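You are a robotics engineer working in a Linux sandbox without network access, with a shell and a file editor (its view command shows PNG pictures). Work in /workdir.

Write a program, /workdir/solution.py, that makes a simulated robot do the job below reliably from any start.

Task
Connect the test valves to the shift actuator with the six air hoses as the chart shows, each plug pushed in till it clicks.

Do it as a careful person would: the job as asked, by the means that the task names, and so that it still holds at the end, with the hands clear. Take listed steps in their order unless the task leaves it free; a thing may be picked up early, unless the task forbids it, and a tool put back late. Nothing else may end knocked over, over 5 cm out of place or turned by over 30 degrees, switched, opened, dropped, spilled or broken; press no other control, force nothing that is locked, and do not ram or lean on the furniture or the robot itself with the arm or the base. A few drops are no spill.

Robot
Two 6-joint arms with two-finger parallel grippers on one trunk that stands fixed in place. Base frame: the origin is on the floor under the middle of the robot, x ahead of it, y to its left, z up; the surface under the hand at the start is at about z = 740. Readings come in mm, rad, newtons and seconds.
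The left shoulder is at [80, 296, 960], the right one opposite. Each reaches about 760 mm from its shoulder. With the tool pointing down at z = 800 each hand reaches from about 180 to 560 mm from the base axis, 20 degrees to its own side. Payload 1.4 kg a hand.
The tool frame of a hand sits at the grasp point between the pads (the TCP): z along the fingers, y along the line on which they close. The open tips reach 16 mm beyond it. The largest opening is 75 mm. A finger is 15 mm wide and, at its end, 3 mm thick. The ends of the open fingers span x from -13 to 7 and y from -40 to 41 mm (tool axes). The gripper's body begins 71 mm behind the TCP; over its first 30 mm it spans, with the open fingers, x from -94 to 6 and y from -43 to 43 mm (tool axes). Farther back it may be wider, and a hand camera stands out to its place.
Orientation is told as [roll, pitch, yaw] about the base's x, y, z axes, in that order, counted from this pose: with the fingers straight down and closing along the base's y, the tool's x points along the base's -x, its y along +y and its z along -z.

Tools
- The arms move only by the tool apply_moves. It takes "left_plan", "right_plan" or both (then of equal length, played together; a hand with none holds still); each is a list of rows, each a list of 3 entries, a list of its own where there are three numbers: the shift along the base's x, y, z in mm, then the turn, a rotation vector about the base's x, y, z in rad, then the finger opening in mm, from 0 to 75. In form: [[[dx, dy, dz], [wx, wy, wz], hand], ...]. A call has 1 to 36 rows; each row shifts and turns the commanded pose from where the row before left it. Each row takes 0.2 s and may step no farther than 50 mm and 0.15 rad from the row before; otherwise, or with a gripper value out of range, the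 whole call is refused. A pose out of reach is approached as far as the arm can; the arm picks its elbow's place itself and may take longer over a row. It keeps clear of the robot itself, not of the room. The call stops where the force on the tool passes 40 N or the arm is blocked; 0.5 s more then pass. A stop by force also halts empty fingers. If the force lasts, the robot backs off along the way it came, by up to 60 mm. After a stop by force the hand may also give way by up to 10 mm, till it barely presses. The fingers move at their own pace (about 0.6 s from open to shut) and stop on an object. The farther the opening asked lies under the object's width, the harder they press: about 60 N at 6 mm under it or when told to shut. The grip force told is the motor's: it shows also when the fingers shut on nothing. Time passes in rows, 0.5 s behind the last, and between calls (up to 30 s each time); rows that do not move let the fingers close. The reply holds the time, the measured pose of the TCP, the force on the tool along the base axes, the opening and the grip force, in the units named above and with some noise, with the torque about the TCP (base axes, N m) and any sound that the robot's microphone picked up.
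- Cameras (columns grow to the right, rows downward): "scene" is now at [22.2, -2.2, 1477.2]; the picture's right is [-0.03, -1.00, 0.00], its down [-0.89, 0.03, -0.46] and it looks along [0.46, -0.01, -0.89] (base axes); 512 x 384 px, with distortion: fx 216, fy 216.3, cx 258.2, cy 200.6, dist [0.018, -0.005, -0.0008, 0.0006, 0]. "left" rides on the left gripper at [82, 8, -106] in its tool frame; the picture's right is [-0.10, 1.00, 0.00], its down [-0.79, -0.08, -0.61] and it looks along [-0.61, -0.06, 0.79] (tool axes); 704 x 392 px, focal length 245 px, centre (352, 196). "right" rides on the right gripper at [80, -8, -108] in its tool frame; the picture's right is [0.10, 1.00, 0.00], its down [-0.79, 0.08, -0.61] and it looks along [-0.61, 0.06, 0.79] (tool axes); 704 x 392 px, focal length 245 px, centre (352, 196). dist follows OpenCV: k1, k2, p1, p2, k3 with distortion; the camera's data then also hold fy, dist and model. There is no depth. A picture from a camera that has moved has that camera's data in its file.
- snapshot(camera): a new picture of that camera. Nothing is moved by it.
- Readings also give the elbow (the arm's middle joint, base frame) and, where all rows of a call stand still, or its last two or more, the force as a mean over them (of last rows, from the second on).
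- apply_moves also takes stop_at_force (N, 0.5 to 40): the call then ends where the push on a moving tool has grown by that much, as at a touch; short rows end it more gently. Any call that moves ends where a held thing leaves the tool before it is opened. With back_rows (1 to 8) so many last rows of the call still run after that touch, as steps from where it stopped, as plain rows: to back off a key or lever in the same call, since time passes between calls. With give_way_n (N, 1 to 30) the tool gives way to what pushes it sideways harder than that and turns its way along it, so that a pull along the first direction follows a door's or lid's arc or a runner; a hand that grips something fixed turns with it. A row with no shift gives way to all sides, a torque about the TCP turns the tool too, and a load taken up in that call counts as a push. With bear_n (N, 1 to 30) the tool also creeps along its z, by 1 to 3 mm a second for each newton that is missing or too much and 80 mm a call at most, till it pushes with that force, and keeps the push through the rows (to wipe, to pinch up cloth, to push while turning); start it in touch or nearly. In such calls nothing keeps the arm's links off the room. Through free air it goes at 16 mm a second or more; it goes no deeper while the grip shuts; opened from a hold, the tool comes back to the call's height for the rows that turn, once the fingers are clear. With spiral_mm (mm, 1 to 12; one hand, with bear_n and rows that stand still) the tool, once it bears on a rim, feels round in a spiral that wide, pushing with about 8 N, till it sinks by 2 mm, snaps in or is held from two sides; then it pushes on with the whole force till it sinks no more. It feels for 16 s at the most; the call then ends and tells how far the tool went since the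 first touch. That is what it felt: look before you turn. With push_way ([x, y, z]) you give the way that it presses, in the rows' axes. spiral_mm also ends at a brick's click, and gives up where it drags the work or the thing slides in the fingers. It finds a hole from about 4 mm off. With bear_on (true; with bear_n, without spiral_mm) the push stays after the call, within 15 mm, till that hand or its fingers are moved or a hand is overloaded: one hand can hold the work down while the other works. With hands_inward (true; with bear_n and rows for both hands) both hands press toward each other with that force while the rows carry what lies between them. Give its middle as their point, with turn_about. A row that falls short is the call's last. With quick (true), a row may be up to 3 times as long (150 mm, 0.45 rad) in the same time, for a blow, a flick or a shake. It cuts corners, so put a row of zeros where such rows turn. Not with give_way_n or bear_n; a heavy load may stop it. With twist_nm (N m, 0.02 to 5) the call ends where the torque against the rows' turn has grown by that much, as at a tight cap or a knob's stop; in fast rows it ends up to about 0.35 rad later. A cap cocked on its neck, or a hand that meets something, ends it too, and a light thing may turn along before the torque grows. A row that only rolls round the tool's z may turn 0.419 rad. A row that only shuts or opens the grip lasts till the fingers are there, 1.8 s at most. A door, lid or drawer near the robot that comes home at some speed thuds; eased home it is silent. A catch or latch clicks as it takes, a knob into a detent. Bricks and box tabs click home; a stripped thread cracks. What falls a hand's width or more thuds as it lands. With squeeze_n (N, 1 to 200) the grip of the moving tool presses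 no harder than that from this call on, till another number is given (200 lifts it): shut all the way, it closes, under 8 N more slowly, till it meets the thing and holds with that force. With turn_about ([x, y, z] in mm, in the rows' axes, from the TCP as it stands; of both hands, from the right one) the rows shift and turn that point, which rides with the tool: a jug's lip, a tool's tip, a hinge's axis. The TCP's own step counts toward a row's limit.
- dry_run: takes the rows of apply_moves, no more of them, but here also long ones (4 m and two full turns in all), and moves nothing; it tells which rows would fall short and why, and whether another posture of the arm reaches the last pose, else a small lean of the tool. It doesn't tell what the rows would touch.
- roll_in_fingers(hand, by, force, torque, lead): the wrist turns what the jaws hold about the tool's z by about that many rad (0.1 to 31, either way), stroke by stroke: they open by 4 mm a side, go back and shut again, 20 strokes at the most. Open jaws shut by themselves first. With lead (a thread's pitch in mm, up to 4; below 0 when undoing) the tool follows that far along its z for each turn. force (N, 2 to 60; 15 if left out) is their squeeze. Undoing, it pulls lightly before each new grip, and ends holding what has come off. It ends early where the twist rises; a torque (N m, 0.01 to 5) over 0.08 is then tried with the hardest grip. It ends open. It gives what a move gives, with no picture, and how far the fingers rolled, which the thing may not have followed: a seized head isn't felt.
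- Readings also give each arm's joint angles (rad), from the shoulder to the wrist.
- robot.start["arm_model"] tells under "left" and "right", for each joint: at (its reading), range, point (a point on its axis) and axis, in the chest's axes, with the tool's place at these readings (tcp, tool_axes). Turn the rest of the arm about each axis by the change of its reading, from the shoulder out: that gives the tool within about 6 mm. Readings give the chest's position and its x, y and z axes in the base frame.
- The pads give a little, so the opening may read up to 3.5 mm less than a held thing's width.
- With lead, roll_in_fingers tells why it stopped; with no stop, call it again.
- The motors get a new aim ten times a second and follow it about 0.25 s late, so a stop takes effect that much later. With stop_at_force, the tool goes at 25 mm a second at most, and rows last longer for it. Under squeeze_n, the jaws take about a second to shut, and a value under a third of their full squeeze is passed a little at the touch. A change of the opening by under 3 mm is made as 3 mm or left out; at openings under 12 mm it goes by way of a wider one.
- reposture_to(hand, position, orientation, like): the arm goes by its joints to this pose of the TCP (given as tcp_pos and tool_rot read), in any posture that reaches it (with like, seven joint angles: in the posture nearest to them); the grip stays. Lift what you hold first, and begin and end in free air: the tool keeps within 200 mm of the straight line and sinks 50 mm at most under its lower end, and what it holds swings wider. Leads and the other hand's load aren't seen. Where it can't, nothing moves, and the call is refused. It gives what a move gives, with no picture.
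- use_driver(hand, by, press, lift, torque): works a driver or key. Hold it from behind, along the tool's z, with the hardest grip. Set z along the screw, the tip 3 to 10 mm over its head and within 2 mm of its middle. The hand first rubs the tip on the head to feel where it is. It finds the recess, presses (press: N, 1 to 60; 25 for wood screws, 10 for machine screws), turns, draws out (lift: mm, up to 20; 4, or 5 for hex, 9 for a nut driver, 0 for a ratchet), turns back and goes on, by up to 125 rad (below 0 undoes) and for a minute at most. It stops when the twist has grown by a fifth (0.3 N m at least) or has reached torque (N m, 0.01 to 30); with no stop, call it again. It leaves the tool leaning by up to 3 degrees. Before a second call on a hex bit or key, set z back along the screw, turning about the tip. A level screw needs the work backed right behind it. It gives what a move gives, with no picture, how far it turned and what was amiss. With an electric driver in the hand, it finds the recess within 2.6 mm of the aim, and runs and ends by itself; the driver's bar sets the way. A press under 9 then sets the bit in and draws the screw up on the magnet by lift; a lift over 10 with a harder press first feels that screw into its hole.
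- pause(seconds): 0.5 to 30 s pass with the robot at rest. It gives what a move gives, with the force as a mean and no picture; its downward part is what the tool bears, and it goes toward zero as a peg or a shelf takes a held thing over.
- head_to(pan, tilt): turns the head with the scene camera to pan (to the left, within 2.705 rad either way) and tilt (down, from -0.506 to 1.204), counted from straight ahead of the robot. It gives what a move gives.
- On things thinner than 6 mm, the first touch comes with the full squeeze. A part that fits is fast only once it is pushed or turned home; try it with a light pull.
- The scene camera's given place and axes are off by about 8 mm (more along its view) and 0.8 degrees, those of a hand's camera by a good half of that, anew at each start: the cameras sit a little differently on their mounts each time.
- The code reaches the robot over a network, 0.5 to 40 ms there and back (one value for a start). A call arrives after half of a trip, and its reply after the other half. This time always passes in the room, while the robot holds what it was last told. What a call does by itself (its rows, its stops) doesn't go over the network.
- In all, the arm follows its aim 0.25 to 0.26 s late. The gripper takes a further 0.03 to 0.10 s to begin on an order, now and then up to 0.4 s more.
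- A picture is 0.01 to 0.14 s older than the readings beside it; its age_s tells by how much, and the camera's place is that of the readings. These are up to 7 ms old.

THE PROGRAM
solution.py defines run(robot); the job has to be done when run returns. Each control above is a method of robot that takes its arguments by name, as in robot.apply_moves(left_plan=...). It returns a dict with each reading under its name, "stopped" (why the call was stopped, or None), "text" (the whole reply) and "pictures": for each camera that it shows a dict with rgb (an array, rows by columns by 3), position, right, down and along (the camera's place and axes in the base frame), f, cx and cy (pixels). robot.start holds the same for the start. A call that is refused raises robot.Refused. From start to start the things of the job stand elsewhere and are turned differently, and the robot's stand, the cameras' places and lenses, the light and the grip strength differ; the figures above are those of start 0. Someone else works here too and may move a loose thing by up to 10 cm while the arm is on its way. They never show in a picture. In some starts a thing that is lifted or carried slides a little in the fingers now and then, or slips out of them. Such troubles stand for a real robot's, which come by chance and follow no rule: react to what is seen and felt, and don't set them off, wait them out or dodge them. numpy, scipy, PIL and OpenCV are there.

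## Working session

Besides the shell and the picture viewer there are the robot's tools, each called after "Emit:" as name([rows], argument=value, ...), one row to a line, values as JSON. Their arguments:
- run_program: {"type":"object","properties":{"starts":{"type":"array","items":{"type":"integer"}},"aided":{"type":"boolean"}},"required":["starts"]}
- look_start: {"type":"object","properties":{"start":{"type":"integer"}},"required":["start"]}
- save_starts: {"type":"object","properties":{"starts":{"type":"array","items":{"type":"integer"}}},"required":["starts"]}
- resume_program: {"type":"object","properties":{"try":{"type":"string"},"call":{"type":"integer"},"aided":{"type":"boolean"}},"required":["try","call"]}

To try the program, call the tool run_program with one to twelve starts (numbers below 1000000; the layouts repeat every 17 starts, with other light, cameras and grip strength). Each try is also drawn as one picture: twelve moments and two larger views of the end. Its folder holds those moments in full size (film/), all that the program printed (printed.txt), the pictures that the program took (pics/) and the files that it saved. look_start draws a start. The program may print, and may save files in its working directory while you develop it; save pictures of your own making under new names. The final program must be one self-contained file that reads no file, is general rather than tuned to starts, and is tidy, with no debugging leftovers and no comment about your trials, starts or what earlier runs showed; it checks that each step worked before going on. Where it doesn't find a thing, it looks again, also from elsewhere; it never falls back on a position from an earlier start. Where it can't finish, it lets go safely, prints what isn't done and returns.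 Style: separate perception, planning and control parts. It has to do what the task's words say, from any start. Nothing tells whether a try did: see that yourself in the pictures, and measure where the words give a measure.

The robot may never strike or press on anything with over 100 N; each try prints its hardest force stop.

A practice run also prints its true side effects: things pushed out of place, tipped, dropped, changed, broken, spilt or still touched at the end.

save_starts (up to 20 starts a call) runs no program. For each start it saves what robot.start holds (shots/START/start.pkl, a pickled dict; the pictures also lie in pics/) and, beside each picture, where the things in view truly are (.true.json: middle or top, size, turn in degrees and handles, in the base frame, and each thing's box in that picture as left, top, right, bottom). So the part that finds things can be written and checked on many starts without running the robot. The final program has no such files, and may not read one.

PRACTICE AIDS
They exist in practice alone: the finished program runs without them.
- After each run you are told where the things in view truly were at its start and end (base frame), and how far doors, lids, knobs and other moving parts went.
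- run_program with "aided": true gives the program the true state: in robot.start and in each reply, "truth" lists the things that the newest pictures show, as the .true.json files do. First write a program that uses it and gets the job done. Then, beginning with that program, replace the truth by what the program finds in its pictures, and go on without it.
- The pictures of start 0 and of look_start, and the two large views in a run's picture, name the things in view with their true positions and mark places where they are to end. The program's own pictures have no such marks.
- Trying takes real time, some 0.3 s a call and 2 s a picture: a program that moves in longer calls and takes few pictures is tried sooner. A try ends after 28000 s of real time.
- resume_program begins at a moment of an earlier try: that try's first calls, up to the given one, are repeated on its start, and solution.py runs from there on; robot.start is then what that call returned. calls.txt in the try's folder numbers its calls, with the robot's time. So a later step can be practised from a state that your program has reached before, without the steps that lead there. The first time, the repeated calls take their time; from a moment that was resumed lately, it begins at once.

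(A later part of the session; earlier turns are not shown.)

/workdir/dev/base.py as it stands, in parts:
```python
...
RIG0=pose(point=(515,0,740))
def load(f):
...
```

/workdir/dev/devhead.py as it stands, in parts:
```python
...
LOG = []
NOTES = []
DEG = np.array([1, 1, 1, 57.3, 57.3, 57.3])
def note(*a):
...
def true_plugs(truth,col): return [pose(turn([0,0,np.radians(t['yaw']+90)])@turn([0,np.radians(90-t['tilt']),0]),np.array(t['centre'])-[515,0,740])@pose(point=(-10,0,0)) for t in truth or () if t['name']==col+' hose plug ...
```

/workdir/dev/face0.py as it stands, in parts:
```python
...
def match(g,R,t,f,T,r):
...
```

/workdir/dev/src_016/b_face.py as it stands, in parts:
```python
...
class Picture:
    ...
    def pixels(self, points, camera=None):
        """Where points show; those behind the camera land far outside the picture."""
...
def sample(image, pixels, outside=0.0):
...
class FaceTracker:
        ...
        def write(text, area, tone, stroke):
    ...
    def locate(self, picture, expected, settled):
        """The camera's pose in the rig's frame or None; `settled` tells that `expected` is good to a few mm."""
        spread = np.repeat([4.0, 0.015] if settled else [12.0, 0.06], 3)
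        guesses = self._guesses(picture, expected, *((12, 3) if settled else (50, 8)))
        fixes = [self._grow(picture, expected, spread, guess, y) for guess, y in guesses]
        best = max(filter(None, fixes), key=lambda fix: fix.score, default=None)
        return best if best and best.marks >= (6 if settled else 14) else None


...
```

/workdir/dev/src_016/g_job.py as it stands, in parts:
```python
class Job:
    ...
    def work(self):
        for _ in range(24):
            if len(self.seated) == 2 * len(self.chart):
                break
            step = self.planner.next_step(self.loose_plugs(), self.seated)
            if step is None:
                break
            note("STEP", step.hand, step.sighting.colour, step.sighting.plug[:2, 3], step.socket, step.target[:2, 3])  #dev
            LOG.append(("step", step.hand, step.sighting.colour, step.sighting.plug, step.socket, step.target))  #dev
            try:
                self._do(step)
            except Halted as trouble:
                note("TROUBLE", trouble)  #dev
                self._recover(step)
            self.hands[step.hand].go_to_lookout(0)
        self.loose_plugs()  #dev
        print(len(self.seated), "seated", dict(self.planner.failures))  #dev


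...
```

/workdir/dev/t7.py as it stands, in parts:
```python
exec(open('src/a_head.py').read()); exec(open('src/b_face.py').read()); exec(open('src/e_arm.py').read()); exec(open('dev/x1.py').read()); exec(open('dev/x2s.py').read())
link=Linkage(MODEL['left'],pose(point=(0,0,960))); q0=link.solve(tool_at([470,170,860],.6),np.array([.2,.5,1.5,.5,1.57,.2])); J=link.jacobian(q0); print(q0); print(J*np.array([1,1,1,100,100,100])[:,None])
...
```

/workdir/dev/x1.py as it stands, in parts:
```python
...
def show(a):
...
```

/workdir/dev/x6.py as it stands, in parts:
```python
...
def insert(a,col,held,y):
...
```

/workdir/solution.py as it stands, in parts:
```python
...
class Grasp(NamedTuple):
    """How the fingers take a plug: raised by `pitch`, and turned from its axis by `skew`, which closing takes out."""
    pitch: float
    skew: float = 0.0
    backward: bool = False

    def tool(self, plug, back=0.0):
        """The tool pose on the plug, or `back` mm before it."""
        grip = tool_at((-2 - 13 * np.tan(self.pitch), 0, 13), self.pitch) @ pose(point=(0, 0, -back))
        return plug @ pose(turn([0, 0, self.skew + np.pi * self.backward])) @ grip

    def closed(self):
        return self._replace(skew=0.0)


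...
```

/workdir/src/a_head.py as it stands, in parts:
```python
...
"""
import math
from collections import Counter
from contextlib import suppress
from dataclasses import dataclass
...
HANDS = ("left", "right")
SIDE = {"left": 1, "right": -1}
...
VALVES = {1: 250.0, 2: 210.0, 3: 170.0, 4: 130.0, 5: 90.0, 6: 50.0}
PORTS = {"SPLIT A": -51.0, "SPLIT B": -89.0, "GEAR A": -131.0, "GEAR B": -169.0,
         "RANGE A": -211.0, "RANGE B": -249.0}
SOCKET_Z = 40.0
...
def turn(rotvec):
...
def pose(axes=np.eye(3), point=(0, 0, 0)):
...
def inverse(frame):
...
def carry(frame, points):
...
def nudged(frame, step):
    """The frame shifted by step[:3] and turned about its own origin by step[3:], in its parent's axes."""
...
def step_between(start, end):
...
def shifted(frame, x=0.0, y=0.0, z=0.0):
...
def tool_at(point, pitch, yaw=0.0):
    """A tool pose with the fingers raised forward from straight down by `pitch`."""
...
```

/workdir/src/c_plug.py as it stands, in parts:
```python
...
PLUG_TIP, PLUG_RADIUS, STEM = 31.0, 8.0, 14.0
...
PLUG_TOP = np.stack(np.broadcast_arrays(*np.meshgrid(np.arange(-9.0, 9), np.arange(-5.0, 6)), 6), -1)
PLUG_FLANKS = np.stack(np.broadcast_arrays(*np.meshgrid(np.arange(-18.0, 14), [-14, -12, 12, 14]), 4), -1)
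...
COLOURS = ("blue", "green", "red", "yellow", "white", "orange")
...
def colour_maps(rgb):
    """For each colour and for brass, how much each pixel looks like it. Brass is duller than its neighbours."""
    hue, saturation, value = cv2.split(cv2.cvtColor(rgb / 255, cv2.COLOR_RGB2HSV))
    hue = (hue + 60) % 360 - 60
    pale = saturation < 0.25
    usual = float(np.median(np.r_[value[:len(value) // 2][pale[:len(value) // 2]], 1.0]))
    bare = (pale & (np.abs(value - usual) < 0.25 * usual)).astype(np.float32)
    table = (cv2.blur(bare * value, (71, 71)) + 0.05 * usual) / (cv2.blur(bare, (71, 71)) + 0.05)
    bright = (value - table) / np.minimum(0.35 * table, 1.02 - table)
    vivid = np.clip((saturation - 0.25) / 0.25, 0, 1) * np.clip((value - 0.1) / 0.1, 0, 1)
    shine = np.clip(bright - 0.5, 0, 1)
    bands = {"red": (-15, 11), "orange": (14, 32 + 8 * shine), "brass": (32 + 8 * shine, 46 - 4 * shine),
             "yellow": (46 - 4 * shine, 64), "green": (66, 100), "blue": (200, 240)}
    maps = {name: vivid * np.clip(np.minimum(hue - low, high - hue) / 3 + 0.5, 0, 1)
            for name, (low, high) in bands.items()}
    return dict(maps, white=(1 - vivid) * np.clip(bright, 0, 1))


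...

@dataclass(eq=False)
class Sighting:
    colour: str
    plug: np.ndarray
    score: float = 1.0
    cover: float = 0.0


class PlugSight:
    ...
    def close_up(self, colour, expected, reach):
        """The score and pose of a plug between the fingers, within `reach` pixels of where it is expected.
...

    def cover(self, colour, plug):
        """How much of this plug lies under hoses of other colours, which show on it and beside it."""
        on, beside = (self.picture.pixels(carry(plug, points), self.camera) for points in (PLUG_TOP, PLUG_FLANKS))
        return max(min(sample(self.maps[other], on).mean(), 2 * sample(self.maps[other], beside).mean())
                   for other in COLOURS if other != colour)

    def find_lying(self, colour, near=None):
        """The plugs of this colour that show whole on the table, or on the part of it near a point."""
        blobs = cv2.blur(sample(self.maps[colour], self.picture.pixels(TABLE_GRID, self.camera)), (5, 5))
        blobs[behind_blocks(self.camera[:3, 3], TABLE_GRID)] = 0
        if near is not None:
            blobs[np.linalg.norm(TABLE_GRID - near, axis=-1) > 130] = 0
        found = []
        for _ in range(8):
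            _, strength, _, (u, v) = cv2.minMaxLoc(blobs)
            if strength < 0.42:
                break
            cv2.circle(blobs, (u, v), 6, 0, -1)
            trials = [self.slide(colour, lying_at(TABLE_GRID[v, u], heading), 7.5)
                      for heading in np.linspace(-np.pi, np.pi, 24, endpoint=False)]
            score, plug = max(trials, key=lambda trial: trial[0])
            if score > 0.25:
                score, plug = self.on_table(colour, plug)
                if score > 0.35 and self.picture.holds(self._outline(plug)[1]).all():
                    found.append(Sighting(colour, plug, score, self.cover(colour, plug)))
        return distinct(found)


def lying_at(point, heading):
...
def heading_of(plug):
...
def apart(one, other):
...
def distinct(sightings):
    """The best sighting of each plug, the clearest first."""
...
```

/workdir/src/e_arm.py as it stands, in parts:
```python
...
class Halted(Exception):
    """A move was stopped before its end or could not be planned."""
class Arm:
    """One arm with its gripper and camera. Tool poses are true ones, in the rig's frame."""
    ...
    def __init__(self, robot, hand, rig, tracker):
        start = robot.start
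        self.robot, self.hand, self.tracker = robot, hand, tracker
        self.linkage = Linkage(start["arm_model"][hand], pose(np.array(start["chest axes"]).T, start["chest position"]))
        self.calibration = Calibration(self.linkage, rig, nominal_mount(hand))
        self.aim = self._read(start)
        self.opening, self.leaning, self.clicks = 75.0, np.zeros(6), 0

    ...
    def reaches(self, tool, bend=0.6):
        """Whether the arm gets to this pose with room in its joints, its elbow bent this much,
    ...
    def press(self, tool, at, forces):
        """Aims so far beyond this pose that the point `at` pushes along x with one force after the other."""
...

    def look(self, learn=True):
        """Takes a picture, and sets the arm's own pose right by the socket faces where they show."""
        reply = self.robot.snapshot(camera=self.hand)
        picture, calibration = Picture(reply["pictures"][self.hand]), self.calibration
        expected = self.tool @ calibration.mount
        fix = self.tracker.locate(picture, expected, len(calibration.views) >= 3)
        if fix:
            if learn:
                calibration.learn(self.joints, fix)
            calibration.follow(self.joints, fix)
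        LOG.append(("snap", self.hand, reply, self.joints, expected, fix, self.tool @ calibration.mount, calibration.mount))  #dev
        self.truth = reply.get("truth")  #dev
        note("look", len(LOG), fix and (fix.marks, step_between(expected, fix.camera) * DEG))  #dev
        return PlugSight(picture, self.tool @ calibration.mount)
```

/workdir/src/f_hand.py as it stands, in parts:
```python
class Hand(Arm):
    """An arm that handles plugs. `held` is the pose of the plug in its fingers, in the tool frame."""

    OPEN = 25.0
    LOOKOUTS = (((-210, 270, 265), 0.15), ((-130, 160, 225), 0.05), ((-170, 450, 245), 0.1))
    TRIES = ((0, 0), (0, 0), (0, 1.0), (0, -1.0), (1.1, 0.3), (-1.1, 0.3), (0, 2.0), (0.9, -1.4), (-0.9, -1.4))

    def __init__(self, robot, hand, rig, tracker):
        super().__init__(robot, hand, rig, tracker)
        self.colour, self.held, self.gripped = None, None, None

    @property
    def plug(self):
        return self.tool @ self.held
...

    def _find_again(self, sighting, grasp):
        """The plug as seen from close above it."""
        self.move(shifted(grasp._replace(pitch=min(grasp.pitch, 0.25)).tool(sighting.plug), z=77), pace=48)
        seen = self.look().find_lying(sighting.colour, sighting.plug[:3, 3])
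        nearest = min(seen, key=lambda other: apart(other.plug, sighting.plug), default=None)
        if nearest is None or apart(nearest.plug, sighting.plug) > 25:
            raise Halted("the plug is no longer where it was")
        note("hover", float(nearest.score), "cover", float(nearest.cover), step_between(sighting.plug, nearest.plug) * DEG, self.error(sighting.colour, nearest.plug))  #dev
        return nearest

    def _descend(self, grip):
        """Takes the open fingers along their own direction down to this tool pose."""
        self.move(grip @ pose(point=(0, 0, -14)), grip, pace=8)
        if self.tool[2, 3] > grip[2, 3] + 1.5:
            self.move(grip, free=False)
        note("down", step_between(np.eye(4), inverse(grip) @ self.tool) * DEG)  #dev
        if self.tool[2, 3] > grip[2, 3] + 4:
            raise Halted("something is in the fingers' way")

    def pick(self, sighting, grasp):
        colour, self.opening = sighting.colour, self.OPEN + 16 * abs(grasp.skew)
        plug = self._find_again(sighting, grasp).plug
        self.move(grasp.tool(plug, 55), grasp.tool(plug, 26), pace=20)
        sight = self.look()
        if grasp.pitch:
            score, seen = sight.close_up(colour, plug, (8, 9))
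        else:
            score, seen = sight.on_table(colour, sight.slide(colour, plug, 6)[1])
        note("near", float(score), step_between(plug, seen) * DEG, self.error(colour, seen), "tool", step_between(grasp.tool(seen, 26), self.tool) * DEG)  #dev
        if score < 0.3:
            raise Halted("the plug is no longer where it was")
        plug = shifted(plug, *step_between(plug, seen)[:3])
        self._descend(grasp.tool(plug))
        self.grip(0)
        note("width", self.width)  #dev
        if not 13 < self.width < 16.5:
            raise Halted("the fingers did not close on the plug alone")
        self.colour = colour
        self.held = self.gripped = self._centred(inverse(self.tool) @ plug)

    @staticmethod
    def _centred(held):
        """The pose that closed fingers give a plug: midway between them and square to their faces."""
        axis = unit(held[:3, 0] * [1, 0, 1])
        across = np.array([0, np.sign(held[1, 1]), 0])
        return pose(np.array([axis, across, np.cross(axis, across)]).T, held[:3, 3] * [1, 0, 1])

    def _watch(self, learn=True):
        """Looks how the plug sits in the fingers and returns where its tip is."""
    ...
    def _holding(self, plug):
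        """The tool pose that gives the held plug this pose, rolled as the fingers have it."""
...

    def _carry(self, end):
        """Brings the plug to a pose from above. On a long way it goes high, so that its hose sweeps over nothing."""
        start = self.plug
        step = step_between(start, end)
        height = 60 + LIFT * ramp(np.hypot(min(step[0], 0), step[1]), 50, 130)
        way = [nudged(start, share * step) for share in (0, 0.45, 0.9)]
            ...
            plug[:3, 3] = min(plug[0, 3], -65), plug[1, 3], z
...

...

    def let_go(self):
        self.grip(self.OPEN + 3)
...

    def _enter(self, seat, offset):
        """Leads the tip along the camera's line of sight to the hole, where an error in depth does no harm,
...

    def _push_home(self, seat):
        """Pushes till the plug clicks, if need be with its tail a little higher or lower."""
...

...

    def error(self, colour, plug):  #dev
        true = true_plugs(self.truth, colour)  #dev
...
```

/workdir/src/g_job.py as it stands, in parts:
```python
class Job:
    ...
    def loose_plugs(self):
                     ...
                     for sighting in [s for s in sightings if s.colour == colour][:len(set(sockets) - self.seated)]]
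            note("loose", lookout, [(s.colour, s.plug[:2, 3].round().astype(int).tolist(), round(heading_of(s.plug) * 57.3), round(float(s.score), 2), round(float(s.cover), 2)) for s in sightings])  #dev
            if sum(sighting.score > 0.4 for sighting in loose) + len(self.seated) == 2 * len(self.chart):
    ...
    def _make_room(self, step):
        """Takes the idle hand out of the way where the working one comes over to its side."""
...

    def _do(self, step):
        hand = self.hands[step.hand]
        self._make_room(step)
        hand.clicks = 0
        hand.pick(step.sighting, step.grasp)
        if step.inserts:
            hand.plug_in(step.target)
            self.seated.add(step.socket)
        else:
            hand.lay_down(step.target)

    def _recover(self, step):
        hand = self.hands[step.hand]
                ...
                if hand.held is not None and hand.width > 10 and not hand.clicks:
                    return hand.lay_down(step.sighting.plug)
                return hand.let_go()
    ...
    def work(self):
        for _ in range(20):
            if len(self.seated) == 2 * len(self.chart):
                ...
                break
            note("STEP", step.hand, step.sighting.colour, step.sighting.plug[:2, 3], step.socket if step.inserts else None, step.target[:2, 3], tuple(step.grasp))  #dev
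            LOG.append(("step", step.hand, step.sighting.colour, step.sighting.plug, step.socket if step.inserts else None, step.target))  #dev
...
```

```bash
cd /workdir && awk '$1>=183 && $1<=199' runs/021_start0/notes.txt | cut -c1-160 | sed 's/  */ /g'; cat dev/stats.py; for r in 020 021 022 023 024; do python dev/stats.py $r; done 2>&1 | cut -c1-200
```

```text
 183.9 look 163 (21, array([ 0. , -0.2, -1.6, -0.2, -0.7, 0.3]))
 183.9 look 164 (27, array([-0.1, -0.3, 1.6, 0.1, -0.5, -0.1]))
 183.9 loose 0 [('red', [-18, 421], 13, 0.79, 0.03), ('blue', [-49, 220], -1, 0.76, 0.02), ('blue', [-57, 140], -4, 0.74, 0.01), ('green', [-61, -334], -52, 0.7
 183.9 STEP right white [-55. 9.4] -249.00 [ -17. -249.] (0.55, 0, False)
 195.1 look 170 None
 195.1 hover 0.89 cover 0.00 [ 1.8 5.4 2.1 0.4 -0.1 -0.1] [ 2.5 6.4 1.5 0.1 -0. -0.6]
 198.1 look 173 (6, array([ 0.8, -2. , -2.1, -0.4, 0.5, -0.3]))
 198.1 near 0.95 [-1. 0.3 -4.5 0. -0. -0.4] [ 1.5 6.7 -2.9 0.1 -0. -1. ] tool [ 5.5 -4.4 -1.4 -1. 0. -0.5]
import sys,re,glob,numpy as np
np.set_printoptions(precision=2,suppress=True,linewidth=200)
arr=lambda l:[np.array(x.split(),float) for x in re.findall(r'\[([-\d. e+]+)\]',l)]
down=[];near=[];app=[];nears=[]
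for f in sorted(glob.glob(f'runs/{sys.argv[1]}*/notes.txt')):
    L=open(f).read().split('\n'); out=[]; cur=None; k=0
    for i,l in enumerate(L):
        p=l.split()
        if len(p)<2: continue
        if p[1]=='STEP':
            cur=dict(t=float(p[0]),n=p[2][0]+p[3][0].upper(),pecks=0,push=0,app=0,tr=''); out.append(cur)
        elif p[1]=='down': down.append(arr(l)[0])
        elif p[1]=='near': near.append(np.r_[arr(l)[0],arr(l)[-1][:3]]); nears.append(float(p[2]))
        elif p[1]=='approach': k=k+1 if 'approach' in L[i-1] else 0; app.append((k,*arr(l)[0])); cur['app']+=1
        elif p[1]=='touch': cur['pecks']+=1
        elif p[1]=='push': cur['push']+=1
        elif p[1]=='TROUBLE': cur['tr']='!'
    print(f.split('/')[1],' '.join(f"{c['n']}{c['app']}/{c['pecks']}/{c['push']}{c['tr']}({b['t']-c['t']:.0f}s)" for c,b in zip(out,out[1:]+out[-1:]) if c['app']))
mad=lambda A:(np.median(A,0),1.48*np.median(abs(A-np.median(A,0)),0),np.percentile(abs(A),95,axis=0))
print('down',*mad(np.array(down)[:,:3])); print('near',*mad(np.array(near)),np.sort(nears)[:8],sep='\n  '); app=np.array(app)
for k in range(3): print('approach',k,(app[:,0]==k).sum(),*mad(app[app[:,0]==k,1:]))
numpy/_core/fromnumeric.py:3860: RuntimeWarning: Mean of empty slice.
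  return _methods._mean(a, axis=axis, dtype=dtype,
numpy/_core/_methods.py:136: RuntimeWarning: invalid value encountered in divide
  ret = um.true_divide(
020_start0 rG2/1/0(35s) rY3/1/0(37s) lB3/2/0(45s) rW12/4/0(136s)
020_start5 lW2/1/0(37s) lB3/1/0(38s) rY1/1/0(32s) lG4/2/0(52s) rG2/1/0(38s) lB27/9/8!(272s) rY6/2/0(74s) rW2/1/0(52s)
020_start9 rY3/1/0(39s) lB2/1/0(35s) lW2/1/0(35s) rG3/1/0(40s) lG2/1/0(43s)
down [-0.6  0.2  0. ] [1.18 1.18 0.59] [3.24 2.18 3.6 ]
near
  [ 0.   0.   0.1  0.   0.2 -0.1  0.  -1.  -0.9]
  [0.15 0.3  0.59 0.15 0.15 0.3  1.78 3.7  1.18]
  [0.7  0.8  1.58 0.3  0.4  0.74 4.16 4.78 2.76]
  [0.48 0.76 0.83 0.84 0.91 0.91 0.91 0.93]
approach 0 79 [ 0.7 -0.4  1.3] [2.07 1.78 2.52] [ 8.53 28.79  9.43]
Traceback (most recent call last):
  File "/workdir/dev/stats.py", line 21, in <module>
    for k in range(3): print('approach',k,(app[:,0]==k).sum(),*mad(app[app[:,0]==k,1:]))
                                                               ~~~^^^^^^^^^^^^^^^^^^^^^
  File "/workdir/dev/stats.py", line 19, in <lambda>
    mad=lambda A:(np.median(A,0),1.48*np.median(abs(A-np.median(A,0)),0),np.percentile(abs(A),95,axis=0))
                                                                         ~~~~~~~~~~~~~^^^^^^^^^^^^^^^^^^
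IndexError: index -1 is out of bounds for axis 0 with size 0
numpy/_core/fromnumeric.py:3860: RuntimeWarning: Mean of empty slice.
  return _methods._mean(a, axis=axis, dtype=dtype,
numpy/_core/_methods.py:136: RuntimeWarning: invalid value encountered in divide
  ret = um.true_divide(
021_start0 rY1/1/0(32s) rG4/2/0(44s) lW1/1/0(32s) rW1/1/0(48s) lB1/1/0(30s) lB1/1/0!(38s) lR2/1/0(39s) lR2/1/0(42s) rO17/9/0!(108s)
down [0.05 0.2  0.3 ] [1.04 1.26 0.44] [1.33 2.19 5.36]
near
  [ 0.    0.    0.15  0.    0.15  0.1   0.8  -1.   -0.55]
  [0.   0.15 0.67 0.   0.07 0.37 1.26 2.52 0.74]
  [0.56 0.24 2.52 0.2  0.3  0.49 3.63 3.85 2.38]
  [0.86 0.88 0.94 0.95 0.99 1.   1.   1.  ]
approach 0 30 [ 0.65 -0.1   0.4 ] [1.78 0.89 0.81] [3.47 1.3  3.08]
Traceback (most recent call last):
  File "/workdir/dev/stats.py", line 21, in <module>
    for k in range(3): print('approach',k,(app[:,0]==k).sum(),*mad(app[app[:,0]==k,1:]))
                                                               ~~~^^^^^^^^^^^^^^^^^^^^^
  File "/workdir/dev/stats.py", line 19, in <lambda>
    mad=lambda A:(np.median(A,0),1.48*np.median(abs(A-np.median(A,0)),0),np.percentile(abs(A),95,axis=0))
                                                                         ~~~~~~~~~~~~~^^^^^^^^^^^^^^^^^^
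IndexError: index -1 is out of bounds for axis 0 with size 0
numpy/_core/fromnumeric.py:3860: RuntimeWarning: Mean of empty slice.
  return _methods._mean(a, axis=axis, dtype=dtype,
numpy/_core/_methods.py:136: RuntimeWarning: invalid value encountered in divide
  ret = um.true_divide(
022_start0 lW1/1/0(38s) rW3/1/0(45s) lB3/1/0(35s) lB1/1/1!(41s) rG12/6/0!(98s) rY2/1/0(42s) lR2/1/0(45s) lR3/1/0(41s) rO2/1/0(44s) rO4/2/0(0s)
down [ 0.2  -0.05  0.35] [0.37 1.11 1.04] [1.3  3.03 1.47]
near
  [ 0.   -0.1   0.3   0.    0.1   0.1   0.8  -1.85 -1.1 ]
  [0.15 0.3  0.74 0.15 0.15 0.3  1.85 2.22 1.63]
  [1.5  0.43 2.06 0.4  0.3  0.7  3.84 3.67 3.5 ]
  [0.72 0.87 0.95 0.96 0.98 0.98 1.   1.  ]
approach 0 33 [ 0.7 -0.1  0.3] [0.89 0.89 0.74] [4.96 2.5  2.64]
Traceback (most recent call last):
  File "/workdir/dev/stats.py", line 21, in <module>
    for k in range(3): print('approach',k,(app[:,0]==k).sum(),*mad(app[app[:,0]==k,1:]))
                                                               ~~~^^^^^^^^^^^^^^^^^^^^^
  File "/workdir/dev/stats.py", line 19, in <lambda>
    mad=lambda A:(np.median(A,0),1.48*np.median(abs(A-np.median(A,0)),0),np.percentile(abs(A),95,axis=0))
                                                                         ~~~~~~~~~~~~~^^^^^^^^^^^^^^^^^^
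IndexError: index -1 is out of bounds for axis 0 with size 0
numpy/_core/fromnumeric.py:3860: RuntimeWarning: Mean of empty slice.
  return _methods._mean(a, axis=axis, dtype=dtype,
numpy/_core/_methods.py:136: RuntimeWarning: invalid value encountered in divide
  ret = um.true_divide(
023_start0 rY3/1/0(35s) rG4/2/0(42s) lW2/1/0(33s) lB7/3/0(52s) lG3/1/0(43s) lB1/1/1(38s) lR2/1/0(42s) rO3/1/0(44s) rO2/1/0(0s)
down [-0.45 -0.05  0.3 ] [1.18 0.67 0.37] [1.29 3.05 2.86]
near
  [ 0.   -0.05  0.    0.    0.2   0.   -0.75 -1.   -1.  ]
  [0.   0.07 0.37 0.   0.15 0.3  0.89 3.85 1.11]
  [1.07 0.59 1.26 0.3  0.34 1.03 2.5  5.05 2.31]
  [0.79 0.84 0.93 0.99 1.   1.   1.   1.  ]
approach 0 27 [ 0.2  0.  -0.1] [0.74 0.74 0.59] [2.05 1.84 1.4 ]
Traceback (most recent call last):
  File "/workdir/dev/stats.py", line 21, in <module>
    for k in range(3): print('approach',k,(app[:,0]==k).sum(),*mad(app[app[:,0]==k,1:]))
                                                               ~~~^^^^^^^^^^^^^^^^^^^^^
  File "/workdir/dev/stats.py", line 19, in <lambda>
    mad=lambda A:(np.median(A,0),1.48*np.median(abs(A-np.median(A,0)),0),np.percentile(abs(A),95,axis=0))
                                                                         ~~~~~~~~~~~~~^^^^^^^^^^^^^^^^^^
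IndexError: index -1 is out of bounds for axis 0 with size 0
numpy/_core/fromnumeric.py:3860: RuntimeWarning: Mean of empty slice.
  return _methods._mean(a, axis=axis, dtype=dtype,
numpy/_core/_methods.py:136: RuntimeWarning: invalid value encountered in divide
  ret = um.true_divide(
024_start0 rY9/3/0(56s) rG1/1/0(29s) lW1/1/0(29s) lB3/1/0(35s) lG2/1/0(38s) lB1/1/1(37s) rW7/3/0(58s) lR2/1/0(42s) lR3/1/0(45s) rO2/1/0(52s) rO1/1/0(0s)
down [ 0.2 -0.4  0.4] [0.74 0.89 0.59] [2.58 1.64 1.98]
near
  [ 0.   0.   0.2  0.   0.2  0.  -1.1  0.4 -1.1]
  [0.   0.15 0.44 0.15 0.15 0.44 1.04 4.29 1.92]
  [0.98 0.7  1.08 0.34 0.4  0.54 2.92 4.3  3.2 ]
  [0.8  0.93 0.97 0.99 1.   1.   1.   1.  ]
approach 0 32 [ 0.2  -0.2   0.35] [1.26 1.04 1.11] [2.54 1.9  1.94]
Traceback (most recent call last):
  File "/workdir/dev/stats.py", line 21, in <module>
    for k in range(3): print('approach',k,(app[:,0]==k).sum(),*mad(app[app[:,0]==k,1:]))
                                                               ~~~^^^^^^^^^^^^^^^^^^^^^
  File "/workdir/dev/stats.py", line 19, in <lambda>
    mad=lambda A:(np.median(A,0),1.48*np.median(abs(A-np.median(A,0)),0),np.percentile(abs(A),95,axis=0))
                                                                         ~~~~~~~~~~~~~^^^^^^^^^^^^^^^^^^
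IndexError: index -1 is out of bounds for axis 0 with size 0
```

```bash
cd /workdir && mkdir -p dev/src_024 && cp src/*.py dev/src_024/ && cat > src/d_plan.py <<'E'


# ======================================================================================
# Planning
# ======================================================================================

HOSE_LENGTH = 410.0
SEATED_X = STEM - PLUG_TIP
PUSHING_PITCH = 0.55


def seated_at(socket, roll=0.0):
    return pose(turn([roll, 0, 0]), [SEATED_X, socket, SOCKET_Z])


def ramp(value, low, high):
    return min(max((value - low) / (high - low), 0.0), 1.0)


class Grasp(NamedTuple):
    """How the fingers take a plug: raised by `pitch`, and turned from its axis by `skew`, which closing takes out."""
    pitch: float
    skew: float = 0.0
    backward: bool = False

    def tool(self, plug, back=0.0):
        """The tool pose on the plug, or `back` mm before it."""
        grip = tool_at((-2 - 13 * np.tan(self.pitch), 0, 13), self.pitch) @ pose(point=(0, 0, -back))
        return plug @ pose(turn([0, 0, self.skew + np.pi * self.backward])) @ grip


PUSHING_GRASPS = [Grasp(PUSHING_PITCH, skew) for skew in (0, 0.25, -0.25)]
CARRYING_GRASPS = [Grasp(PUSHING_PITCH), Grasp(0.3), Grasp(0.0), Grasp(0.0, backward=True)]
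CARRYING_GRASPS += [Grasp(pitch, skew) for skew in (0.25, -0.25, 0.5, -0.5) for pitch in (0.3, 0.0)]


class Place(NamedTuple):
    """Where a plug is, seen from above. A hose is a pair of places."""
    x: float
    y: float
    heading: float = 0.0
    seated: bool = False


class Move(NamedTuple):
    hose: int
    end: int
    place: Place


# Places for laying a plug aside: close before the faces, inside the bows of fitted hoses, or behind these bows.
SPARE_PLACES = [Place(-58, y) for y in range(-410, 411, 20)] + [Place(-175, y) for y in range(-360, 361, 60)]


@cache
def course(hose):
    """Points on the table along which a hose lies: a bow between its plugs that takes up its length."""
    share = np.linspace(0, 1, 48)[:, None]
    weights = np.hstack([(1 - share) ** 3, 3 * share * (1 - share) ** 2, 3 * share ** 2 * (1 - share), share ** 3])
    tails = -np.array([(np.cos(end.heading), np.sin(end.heading)) for end in hose])
    roots = np.array([end[:2] for end in hose]) + 19 * tails
    inward = (roots[::-1] - roots) * 0.25 * ramp(math.dist(*roots), 100, 300)
    bows = np.array([weights @ [roots[0], *(roots + inward + bulge * tails), roots[1]] for bulge in range(20, 300, 14)])
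    return bows[np.abs(np.linalg.norm(np.diff(bows, axis=1), axis=2).sum(1) - HOSE_LENGTH).argmin()]


@cache
def covering(hose, place):
    """From 0 to 1, how likely the hose comes down on a plug at this place."""
    return ramp(np.linalg.norm(course(hose) - place[:2], axis=1).min(), 40, 15)


@cache
def crowding(hose, place):
    """From 0 to 1, how much a hose's plugs, and its ends that stand off their sockets, hinder fingers at this place."""
    gaps = [math.dist(end[:2], place[:2]) for end in hose]
    gaps += [np.linalg.norm(part - place[:2], axis=1).min()
             for end, part in zip(hose, (course(hose)[:7], course(hose)[-7:])) if end.seated]
    return ramp(min(gaps), 38, 18)


@cache
def crossing(one, other):
    return np.linalg.norm(course(one)[::2, None] - course(other)[::2], axis=-1).min() < 14


def loose_ends(hose):
    return sum(not end.seated for end in hose)


def passes_mate(start, place, mate):
    return (start.y - mate.y) * (place.y - mate.y) < 0


class Layout(NamedTuple):
    """All hoses, and for each covered plug (hose, end, the hose on it, how likely that is)."""
    hoses: tuple
    covers: frozenset

    def settled(self, move):
        """The move's place, with the heading at which the springy hose leaves a plug lying there."""
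        if move.place.seated:
            return move.place
        offset = move.place.y - self.hoses[move.hose][1 - move.end].y
        return move.place._replace(heading=math.copysign(0.3 * round(3 * ramp(abs(offset), 70, 330)), offset))

    def _hindrance(self, number, end, place):
        """How hard it is to get the fingers round one end of a hose at this place."""
        crowded = [crowding(hose, place) for other, hose in enumerate(self.hoses) if other != number]
        return max(*crowded, ramp(math.dist(place[:2], self.hoses[number][1 - end][:2]), 45, 25))

    def after(self, move):
        """The trouble that a move makes, and the layout that follows."""
        number, end, place = move.hose, move.end, self.settled(move)
        before = self.hoses[number]
        start, mate = before[end], before[1 - end]
        span, side = math.dist(place[:2], mate[:2]), math.copysign(1, mate.y - place.y)
        trouble = 3 * self._hindrance(number, end, start)
        trouble += 3 * sum(cover[3] for cover in self.covers if cover[:2] == (number, end))
        if not place.seated:
            trouble += 1 + 3 * self._hindrance(number, end, place) + 10 * ramp(span, 330, 380)
            trouble += ramp(place.x, -60, -170) * (0.3 + 3 * ramp(abs(place.y - mate.y), 220, 100))
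        if passes_mate(start, place, mate):
            trouble += 0.4 if mate.seated else 3
        if not mate.seated:
            trouble += ramp(span, 120, 400) + ramp(span, 60, 30)
            if span > 370:
                mate = Place(-100, place.y + 355 * side, 1.3 * side)
            elif span > 220:
                mate = mate._replace(heading=0.8 * side)
        hose = (place, mate) if end == 0 else (mate, place)
        travel = ramp(math.dist(start[:2], place[:2]), 50, 250)
        covers = {cover for cover in self.covers if cover[2] != number and cover[:2] != (number, end)}
        for other, ends in enumerate(self.hoses):
            if other != number and loose_ends(ends):
                trouble += 0.15 * loose_ends(ends) ** 2 * (travel * crossing(before, ends) + crossing(hose, ends))
                covers.update((other, index, number, covering(hose, plug))
                              for index, plug in enumerate(ends) if not plug.seated and covering(hose, plug))
        return trouble, Layout(self.hoses[:number] + (hose,) + self.hoses[number + 1:], frozenset(covers))


@dataclass
class Step:
    """One plug is taken up and brought to `target`: into a socket, or else to a better place on the table."""
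    sighting: Sighting
    hand: str
    grasp: Grasp
    target: np.ndarray
    socket: float | None
    over_mate: bool


class Planner:
    """Finds an order in which no fitted hose comes to cover a loose plug, with few plugs laid aside first."""

    ROUNDS = 500

    def __init__(self, chart, arms):
        self.chart, self.arms = chart, arms
        self.misses, self.failures, self.plan = Counter(), Counter(), []
        self.chance = random.Random(0)

    @cache
    def _takes(self, hand, grasp, place):
        return all(self.arms[hand].reaches(grasp.tool(lying_at(place, place.heading), back)) for back in (0, 55))

    @cache
    def _roll(self, hand, socket):
        """How far this hand has to lean over to push a plug into the socket, or None if it can't."""
        rolls = (-SIDE[hand] * roll for roll in (0.0, 0.15, 0.3))
        return next((roll for roll in rolls
                     if self.arms[hand].reaches(Grasp(PUSHING_PITCH).tool(seated_at(socket, roll)), 0.95)), None)

    @cache
    def _grasp(self, hand, start, place):
        """How awkward a move is for this hand, and the grasp for it."""
        across = 0.002 * max(0, -SIDE[hand] * start.y, -SIDE[hand] * place.y)
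        if not place.seated:
            for grasp in CARRYING_GRASPS:
                if self._takes(hand, grasp, start) and self._takes(hand, grasp._replace(skew=0.0), place):
                    return across + abs(grasp.skew), grasp
        elif self._roll(hand, place.y) is not None:
            for grasp in PUSHING_GRASPS:
                if self._takes(hand, grasp, start):
                    return across + 2 * abs(grasp.skew) + 1.5 * abs(self._roll(hand, place.y)), grasp
        return 20.0, None

    def _hand(self, start, place):
        """How awkward a move is for the better hand, and that hand."""
        return min((self._grasp(hand, start, place)[0] + 0.6 * place.seated * self.failures[hand, place.y], hand)
                   for hand in HANDS)

    def _cost(self, layout, plan, limit, known):
        """The trouble that a whole plan makes; counting ends once it passes `limit`."""
        cost = 0.8 * ramp(self.misses[plan[0].hose], 0, 2)
        for move in plan:
            if (layout, move) not in known:
                start = layout.hoses[move.hose][move.end]
                trouble, result = layout.after(move)
                known[layout, move] = np.inf if start.seated else trouble + self._hand(start, layout.settled(move))[0], result
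            trouble, layout = known[layout, move]
            cost += trouble
            if cost > limit:
                break
        return cost

    def _varied(self, plan):
        """The plan with one move put elsewhere, a plug laid aside more, less or differently, or two ends swapped."""
        plan, choose, kind = list(plan), self.chance.choice, self.chance.random()
        index = choose(range(len(plan)))
        move = plan[index]
        if kind < 0.35:
            plan.insert(choose(range(len(plan))), plan.pop(index))
        elif kind < 0.45:
            own = [other for other in plan if other.hose == move.hose]
            plan = [other for other in plan if other.hose != move.hose]
            if kind < 0.4 and len({other.end for other in own}) == 2:
                own = [other._replace(end=1 - other.end) for other in own if other.place.seated]
                self.chance.shuffle(own)
            index = choose((index, choose(range(len(plan) + 1))))
            plan[index:index] = own
        elif move.place.seated:
            plan.insert(choose(range(index + 1)), move._replace(place=choose(SPARE_PLACES)))
        else:
            plan[index:index + 1] = [move._replace(place=choose(SPARE_PLACES))] * (kind < 0.8)
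        return plan

    def _improved(self, layout, plan):
        """The cheapest plan that is met with while this one is varied, at first freely, then more and more strictly."""
        known = {}
        best = cost, plan = self._cost(layout, plan, np.inf, known), plan
        for slack in np.geomspace(0.6, 0.05, self.ROUNDS * len(plan)):
            trial, limit = self._varied(plan), cost + slack * self.chance.expovariate(1)
            if (trial_cost := self._cost(layout, trial, limit, known)) < limit:
                cost, plan = trial_cost, trial
                best = min(best, (cost, plan))
        return best

    def _survey(self, loose, seated):
        """The layout, the sighting for each loose (hose, end), and the moves that bring these straight to sockets."""
        hoses, sightings, moves = [], {}, []
        for number, (colour, sockets) in enumerate(self.chart.items()):
            own = sorted((sighting for sighting in loose if sighting.colour == colour), key=lambda s: -s.plug[1, 3])
            free = [y for y in sockets if y not in seated]
            if len(own) == 1:
                free.sort(key=lambda y: abs(y - own[0].plug[1, 3]))
            places = {y: Place(SEATED_X, y, 0, True) for y in sockets}
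            for y, sighting in zip(free, own):
                moves.append(Move(number, sockets.index(y), places[y]))
                sightings[moves[-1][:2]] = sighting
                places[y] = Place(*sighting.plug[:2, 3].round().tolist(), round(heading_of(sighting.plug), 2))
            places.update({y: Place(-250, places[sum(sockets) - y].y + math.copysign(80, y)) for y in free[len(own):]})
            hoses.append(tuple(places.values()))
        covers = frozenset((*end, list(self.chart).index(sighting.cover.colour), 1.0)
                           for end, sighting in sightings.items() if sighting.cover)
        return Layout(tuple(hoses), covers), sightings, moves

    def next_step(self, loose, seated):
        """The first step of the best plan for these loose plugs, or None if there is none."""
        layout, sightings, direct = self._survey(loose, seated)
        if not direct:
            return None
        direct.sort(key=lambda move: abs(move.place.y - layout.hoses[move.hose][move.end].y))
        plans = [direct]
        if sorted(move.place for move in self.plan if move.place.seated) == sorted(move.place for move in direct):
            plans += [self.plan] * ({move[:2] for move in self.plan} == set(sightings))
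        cost, self.plan = min(self._improved(layout, plan) for plan in plans)
        note("plan", float(cost), " ".join(f"{list(self.chart)[n][0].upper()}{'lr'[e]}{'' if p.seated else '~' if p.x > -100 else '_'}{p.y:.0f}" for n, e, p in self.plan))  #dev
        LOG.append(("layout", layout))  #dev
        for move in self.plan:
            hose, place = layout.hoses[move.hose], layout.settled(move)
            hand = self._hand(hose[move.end], place)[1]
            grasp = self._grasp(hand, hose[move.end], place)[1]
            if grasp:
                self.move = move
                target = seated_at(place.y, self._roll(hand, place.y)) if place.seated else lying_at(place, place.heading)
                return Step(sightings[move[:2]], hand, grasp, target, place.y if place.seated else None,
                            passes_mate(hose[move.end], place, hose[1 - move.end]))
        return None

    def record(self, step, worked):
        if worked:
            self.plan.remove(self.move)
            self.misses[self.move.hose] = 0
        else:
            self.misses[self.move.hose] += 1
            self.failures[step.hand, step.socket] += 1
E
python - <<'E'
s=open('/workdir/src/a_head.py').read()
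s=s.replace('import math\n','import math\nimport random\n')
open('/workdir/src/a_head.py','w').write(s)
s=open('/workdir/src/c_plug.py').read()
s=s.replace('''@dataclass(eq=False)
class Sighting:
    colour: str
    plug: np.ndarray
    score: float = 1.0
    cover: float = 0.0
''','''class Cover(NamedTuple):
    """A hose that lies across a plug, `at` mm ahead of its middle."""
    colour: str
    at: float


@dataclass(eq=False)
class Sighting:
    colour: str
    plug: np.ndarray
    score: float = 1.0
    cover: Cover | None = None
''')
a=s.index('    def cover(self'); b=s.index('    def find_lying')
s=s[:a]+'''    def cover(self, colour, plug):
        """The hose of another colour that shows both on this plug and beside it, or None."""
        on, beside = (self.picture.pixels(carry(plug, points), self.camera) for points in (PLUG_TOP, PLUG_FLANKS))
        share, other = max((min(sample(self.maps[other], on).mean(), 2 * sample(self.maps[other], beside).mean()), other)
                           for other in COLOURS if other != colour)
        return Cover(other, np.average(PLUG_TOP[..., 0], weights=sample(self.maps[other], on))) if share > 0.05 else None

'''+s[b:]
s=s.replace("bright = (value - table) / np.minimum(0.35 * table, 1.02 - table)","bright = (value - table) / np.clip(1.02 - table, 0.02, 0.35 * table + 0.02)")
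open('/workdir/src/c_plug.py','w').write(s)
E
cat > dev/plan_sim.py <<'E'
# the planner's first plan on the layouts as perceived in run 004 / true ones
exec(open('/workdir/dev/base.py').read())
class R: pass
CH={c:(VALVES[i+1],PORTS[p]) for i,(c,p) in enumerate(zip(COLOURS,("SPLIT A","GEAR A","SPLIT B","RANGE A","RANGE B","GEAR B")))}
OR={0:((-192,-299,.6),(-145,-364,.6)),1:((-175,-270,.6),(-130,-340,.6)),2:((-125,-205,0),(-127,-285,0)),3:((-45,-315,0),(-45,-395,0)),4:((-85,-270,0),(-75,-350,0)),5:((-108,-280,.3),(-83,-355,.3)),6:((-60,-255,-.2),(-75,-335,-.2)),7:((-75,-290,0),(-70,-370,0)),8:((-150,-190,.3),(-125,-265,.3)),9:((-80,-290,.2),(-62,-368,.2)),10:((-145,-185,-.5),(-180,-255,-.5)),11:((-60,-280,-.6),(-100,-345,-.6))}
P=None
for k in map(int,sys.argv[1:]):
    r=R(); r.start=pickle.load(open(f'shots/{k}/start.pkl','rb')); T=[]
    for f in glob.glob(f'shots/{k}/pics/*.true.json'):
        j=json.load(open(f)); T+=j if isinstance(j,list) else next(v for v in j.values() if isinstance(v,list))
    loose=distinct([Sighting(c,lying_at(p[:3,3],heading_of(p))) for c in COLOURS[:5] for p in true_plugs(T,c)])
    loose+=[Sighting('orange',lying_at(p,p[2])) for p in OR.get(k,OR[7])]
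    Planner.ROUNDS=int(os.environ.get("B",Planner.ROUNDS))
    P=P or Planner(CH,{h:Arm(r,h,RIG0,None) for h in HANDS}); P.plan=[]
    for rep in range(int(os.environ.get("N",1))):
        t0=time.time(); s=P.next_step(loose,set()); print(k,len(loose),f'{time.time()-t0:.1f}s',NOTES[-1][12:])
E
N=2 python dev/plan_sim.py 0 2 4 5 8 9 2>&1 | tail -14
```

```text
0 12 19.6s 6.18 Gl~-50 Yr-211 Bl250 Wl90 Yl~-170 Gr-131 Gl210 Wr-249 Br-51 Yl130 Rr170 Ol-169 Rl-89 Or50
0 12 9.5s 6.18 Bl250 Gl~-50 Yr-211 Wl90 Yl~-170 Gr-131 Gl210 Wr-249 Br-51 Rr170 Rl-89 Yl130 Ol-169 Or50
2 12 7.1s 8.92 Rr~310 Ol~-250 Yr-211 Gr-131 Wl90 Bl250 Br_0 Gl210 Yl130 Ol-169 Wr-249 Br-51 Rr170 Or50 Rl-89
2 12 7.3s 8.35 Yr-211 Gr-131 Gl~-110 Wl90 Yl130 Ol-169 Wr-249 Br-51 Gl210 Rr170 Rl-89 Bl250 Or50
4 12 8.6s 8.97 Bl~310 Br250 Gr-131 Yr-211 Wr-249 Wl90 Gl210 Bl-51 Yl130 Rr170 Ol-169 Or50 Rl-89
4 12 4.1s 7.67 Bl250 Gl~-30 Wr~10 Wl90 Gr-131 Gl210 Yr-211 Br-51 Yl130 Wr-249 Rr170 Rl-89 Ol-169 Or50
5 12 5.7s 6.20 Bl250 Yr-211 Yl~-170 Wl90 Wr-249 Gl210 Br-51 Gr-131 Rr170 Rl-89 Yl130 Ol-169 Or50
5 12 2.9s 5.66 Bl250 Wr~30 Yr-211 Wl90 Gl210 Br-51 Gr-131 Rr170 Yl130 Wr-249 Ol-169 Or50 Rl-89
8 12 5.3s 5.59 Br250 Gr~-10 Yr-211 Gr-131 Wr90 Wl-249 Gl210 Yl130 Bl-51 Ol-169 Or50 Rr170 Rl-89
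8 12 2.7s 5.59 Br250 Gr~-10 Yr-211 Gr-131 Wr90 Wl-249 Gl210 Yl130 Bl-51 Ol-169 Or50 Rr170 Rl-89
9 12 4.6s 5.60 Bl250 Wl90 Wr-249 Gr-131 Gl210 Rr-89 Yr-211 Br-51 Rl170 Yl130 Ol-169 Or50
9 12 3.2s 5.60 Bl250 Wl90 Wr-249 Gr-131 Gl210 Rr-89 Yr-211 Br-51 Rl170 Yl130 Ol-169 Or50
```

```bash
cd /workdir && python - <<'E'
s=open('src/d_plan.py').read()
a=s.index('        plans = [direct]'); b=s.index('        note("plan"')
s=s[:a]+'''        kept = [move if move[:2] in sightings else move._replace(end=1 - move.end) for move in self.plan]
        fits = {move.place for move in kept if move.place.seated} == {move.place for move in direct}
        cost, self.plan = self._improved(layout, kept if fits else direct)
'''+s[b:]
open('src/d_plan.py','w').write(s)

s=open('src/e_arm.py').read()
s=s.replace('''    def look(self, learn=True):
        """Takes a picture, and sets the arm's own pose right by the socket faces where they show."""''','''    def look(self, learn=True, fix=True):
        """Takes a picture, and sets the arm's own pose right by the socket faces where they show."""''')
s=s.replace("        fix = self.tracker.locate(picture, expected, len(calibration.views) >= 3)\n","        self.fix = fix = self.tracker.locate(picture, expected, len(calibration.views) >= 3) if fix else None\n")
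s=s.replace("self.opening, self.leaning, self.clicks = 75.0, np.zeros(6), 0","self.opening, self.leaning, self.clicks, self.fix = 75.0, np.zeros(6), 0, None")
open('src/e_arm.py','w').write(s)
s=open('src/b_face.py').read()
s=s.replace("(6 if settled else 14)","(8 if settled else 14)")
open('src/b_face.py','w').write(s)

s=open('src/f_hand.py').read()
a=s.index('    def _find_again'); b=s.index('    @staticmethod')
s=s[:a]+'''    def _find_again(self, sighting, grasp):
        """The plug as seen from close above it."""
        above = grasp._replace(pitch=min(grasp.pitch, 0.25)).tool(sighting.plug)
        views = (shifted(above, y=SIDE[self.hand] * aside, z=77) for aside in (0, 40, 80))
        self.move(next(filter(self.reaches, views), grasp.tool(sighting.plug, 55)), pace=48)
        seen = self.look().find_lying(sighting.colour, sighting.plug[:3, 3])
        nearest = min(seen, key=lambda other: apart(other.plug, sighting.plug), default=None)
        if nearest is None or apart(nearest.plug, sighting.plug) > 25:
            raise Halted("the plug is no longer where it was")
        note("hover", float(nearest.score), "cover", nearest.cover, step_between(sighting.plug, nearest.plug) * DEG, self.error(sighting.colour, nearest.plug))  #dev
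        return nearest

    def _aim_at_plug(self, sighting, grasp):
        """The plug as seen from right before the fingers, which tells its height beside them best."""
        score, plug = self.look(fix=self.fix is not None).close_up(sighting.colour, sighting.plug, (8, 9))
        note("near", float(score), step_between(sighting.plug, plug) * DEG, self.error(sighting.colour, plug), "tool", step_between(grasp.tool(plug, 26), self.tool) * DEG)  #dev
        return shifted(sighting.plug, *step_between(sighting.plug, plug)[:3]) if score > 0.45 else sighting.plug

    def _descend(self, plug, grasp, sweep):
        """Takes the open fingers down to the plug. With `sweep` they come down so many mm ahead of their place
        and slide along the plug, which pushes a hose off it."""
        grip, landing = grasp.tool(plug), grasp.tool(plug @ pose(point=(sweep, 0, 0)))
        way = [landing @ pose(point=(0, 0, -back)) for back in ((26, 14, 0) if sweep else (14, 0))]
        self.move(*way, *[grip] * bool(sweep), pace=8)
        if self.tool[2, 3] > grip[2, 3] + 1.5:
            self.move(grip, free=False)
        note("down", sweep, step_between(np.eye(4), inverse(grip) @ self.tool) * DEG)  #dev
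        if self.tool[2, 3] > grip[2, 3] + 5:
            raise Halted("something is in the fingers' way")

    def pick(self, sighting, grasp, misses):
        """Takes a plug up. After misses the fingers come down before or behind it in turn."""
        self.opening = self.OPEN + 16 * abs(grasp.skew)
        sighting = self._find_again(sighting, grasp)
        self.move(grasp.tool(sighting.plug, 55), grasp.tool(sighting.plug, 26), pace=20)
        plug = self._aim_at_plug(sighting, grasp) if grasp.pitch and not sighting.cover else sighting.plug
        sweeps = (0, 22, -22) if not sighting.cover else (22, -22) if sighting.cover.at < 2 else (-22, 22)
        sweep = sweeps[misses % len(sweeps)]
        self._descend(plug, grasp, sweep)
        self.grip(0)
        note("width", self.width)  #dev
        if not 13 < self.width < 16.5:
            raise Halted("the fingers did not close on the plug alone")
        self.colour = sighting.colour
        self.held = self.gripped = self._centred(inverse(self.tool) @ plug)
        if sweep < 0:
            self.move(self._holding(self.plug @ pose(point=(-25, 0, 3))), pace=12, free=False)

'''+s[b:]
a=s.index('    def _carry'); b=s.index('    def let_go')
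s=s[:a]+'''    def _carry(self, end, over_mate=False):
        """Brings the plug to a pose from above. It goes low, so that its hose lifts no other one,
        but high over the other end of its own hose, which else would loop."""
        start, height = self.plug, 170 if over_mate else 66
        step = step_between(start, end)
        way = [nudged(start, share * step) for share in (0, 0.45, 0.9)]
        for plug, z in zip(way, (height, height, min(height, 110))):
            plug[:3, 3] = min(plug[0, 3], -65), plug[1, 3], z
        self.move(*map(self._holding, [*way, end]), pace=28)

    def lay_down(self, spot, over_mate=False):
        self._carry(shifted(spot, z=12), over_mate)
        self.move(self._holding(shifted(spot, z=2)), pace=8, free=False)
        self.let_go()

'''+s[b:]
a=s.index('    def _push_home'); b=s.index('    def error')
s=s[:a]+'''    def _push_home(self, seat, tilt):
        """Pushes firmly and eases off again, with the plug's tail raised by `tilt`. Tells whether it clicked."""
        hole = carry(seat, [PLUG_TIP - STEM, 0, 0])
        tool = self._holding(shifted(seat, -2) @ pose(turn([0, tilt, 0]), (0, 0, tilt * (PLUG_TIP - STEM))))
        with suppress(Halted):
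            self.press(tool, hole, (12, 16, 19, 22, 24, 26, 26, 22, 18, 14, 10, 5, 0))
        note("pushed", tilt, self.force, self.clicks)  #dev
        self._watch(False)  #dev
        return self.clicks > 0

    def plug_in(self, seat, over_mate):
        self._carry(shifted(seat, x=-STEM - 16, z=8), over_mate)
        self._watch()
        tilts = [0.0, 0.04, -0.04]
        for offset in self.TRIES:
            if self._enter(seat, offset):
                if any(self._push_home(seat, tilt) for tilt in tilts):
                    return self.let_go()
                break
        self.move(self._holding(shifted(seat, x=-STEM - 8)), pace=4, free=False)
        raise Halted("the plug did not go in")

'''+s[b:]
s=s.replace("TRIES = ((0, 0), (0, 0), (0, 1.0), (0, -1.0), (1.1, 0.3), (-1.1, 0.3), (0, 2.0), (0.9, -1.4), (-0.9, -1.4))","TRIES = ((0, 0), (0, 0.6), (0, -1.0), (1.1, 0.5), (-1.1, 0.5), (0, 1.8))")
open('src/f_hand.py','w').write(s)

s=open('src/g_job.py').read()
a=s.index('    def _do'); b=s.index('    def _recover')
s=s[:a]+'''    def _do(self, step):
        hand = self.hands[step.hand]
        self._make_room(step)
        hand.clicks = 0
        hand.pick(step.sighting, step.grasp, step.misses)
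        if step.socket is None:
            hand.lay_down(step.target, step.over_mate)
        else:
            hand.plug_in(step.target, step.over_mate)
            self.seated.add(step.socket)

'''+s[b:]
s=s.replace("step.socket if step.inserts else None","step.socket").replace("round(float(s.cover), 2)","s.cover and s.cover.colour").replace("range(20)","range(24)")
s=s.replace("hand.lay_down(step.sighting.plug)","hand.lay_down(step.sighting.plug, step.over_mate)")
open('src/g_job.py','w').write(s)
s=open('src/d_plan.py').read()
s=s.replace("    over_mate: bool\n","    over_mate: bool\n    misses: int\n").replace("hose[1 - move.end]))\n        return None","hose[1 - move.end]), self.misses[move.hose])\n        return None")
open('src/d_plan.py','w').write(s)
E
python dev/build.py dev; cat > dev/sum.py <<'E'
# one line per run: the steps with their outcome
import sys,glob,re
for f in sorted(sum((glob.glob(f'/workdir/runs/{p}*/notes.txt') for p in sys.argv[1:]),[])):
    out=[]
    for blk in open(f).read().split(' STEP ')[1:]:
        L=blk.split('\n'); m=re.match(r'(\w)\w+ (\w)\w+ \[(.*?)\] (\S+) \[(.*?)\]',L[0]); t=sum(' touch ' in l for l in L); p=sum(' pushed ' in l for l in L)
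        tr=[l[15:] for l in L if 'TROUBLE' in l]; sw=[l.split()[2] for l in L if ' down ' in l]
        short=lambda x:next((v for k,v in {'no longer':'gone',"fingers' way":'way','alone':'width','did not go':'noin','reach':'reach','slipped':'slid','left the tool':'lost','blocked':'blocked','force':'force'}.items() if k in x),x[:25])
        out.append(m[1]+m[2].upper()+('~' if m[4]=='None' else '')+'%d'%float(m[5].split()[1])+('' if not sw or sw[0]=='0' else 's')+(f'({t},{p})' if t>1 or p>1 else '')+''.join('!'+short(x) for x in tr))
    print(f.split('/')[-2],' '.join(out))
E
```

```text
1370 lines
```

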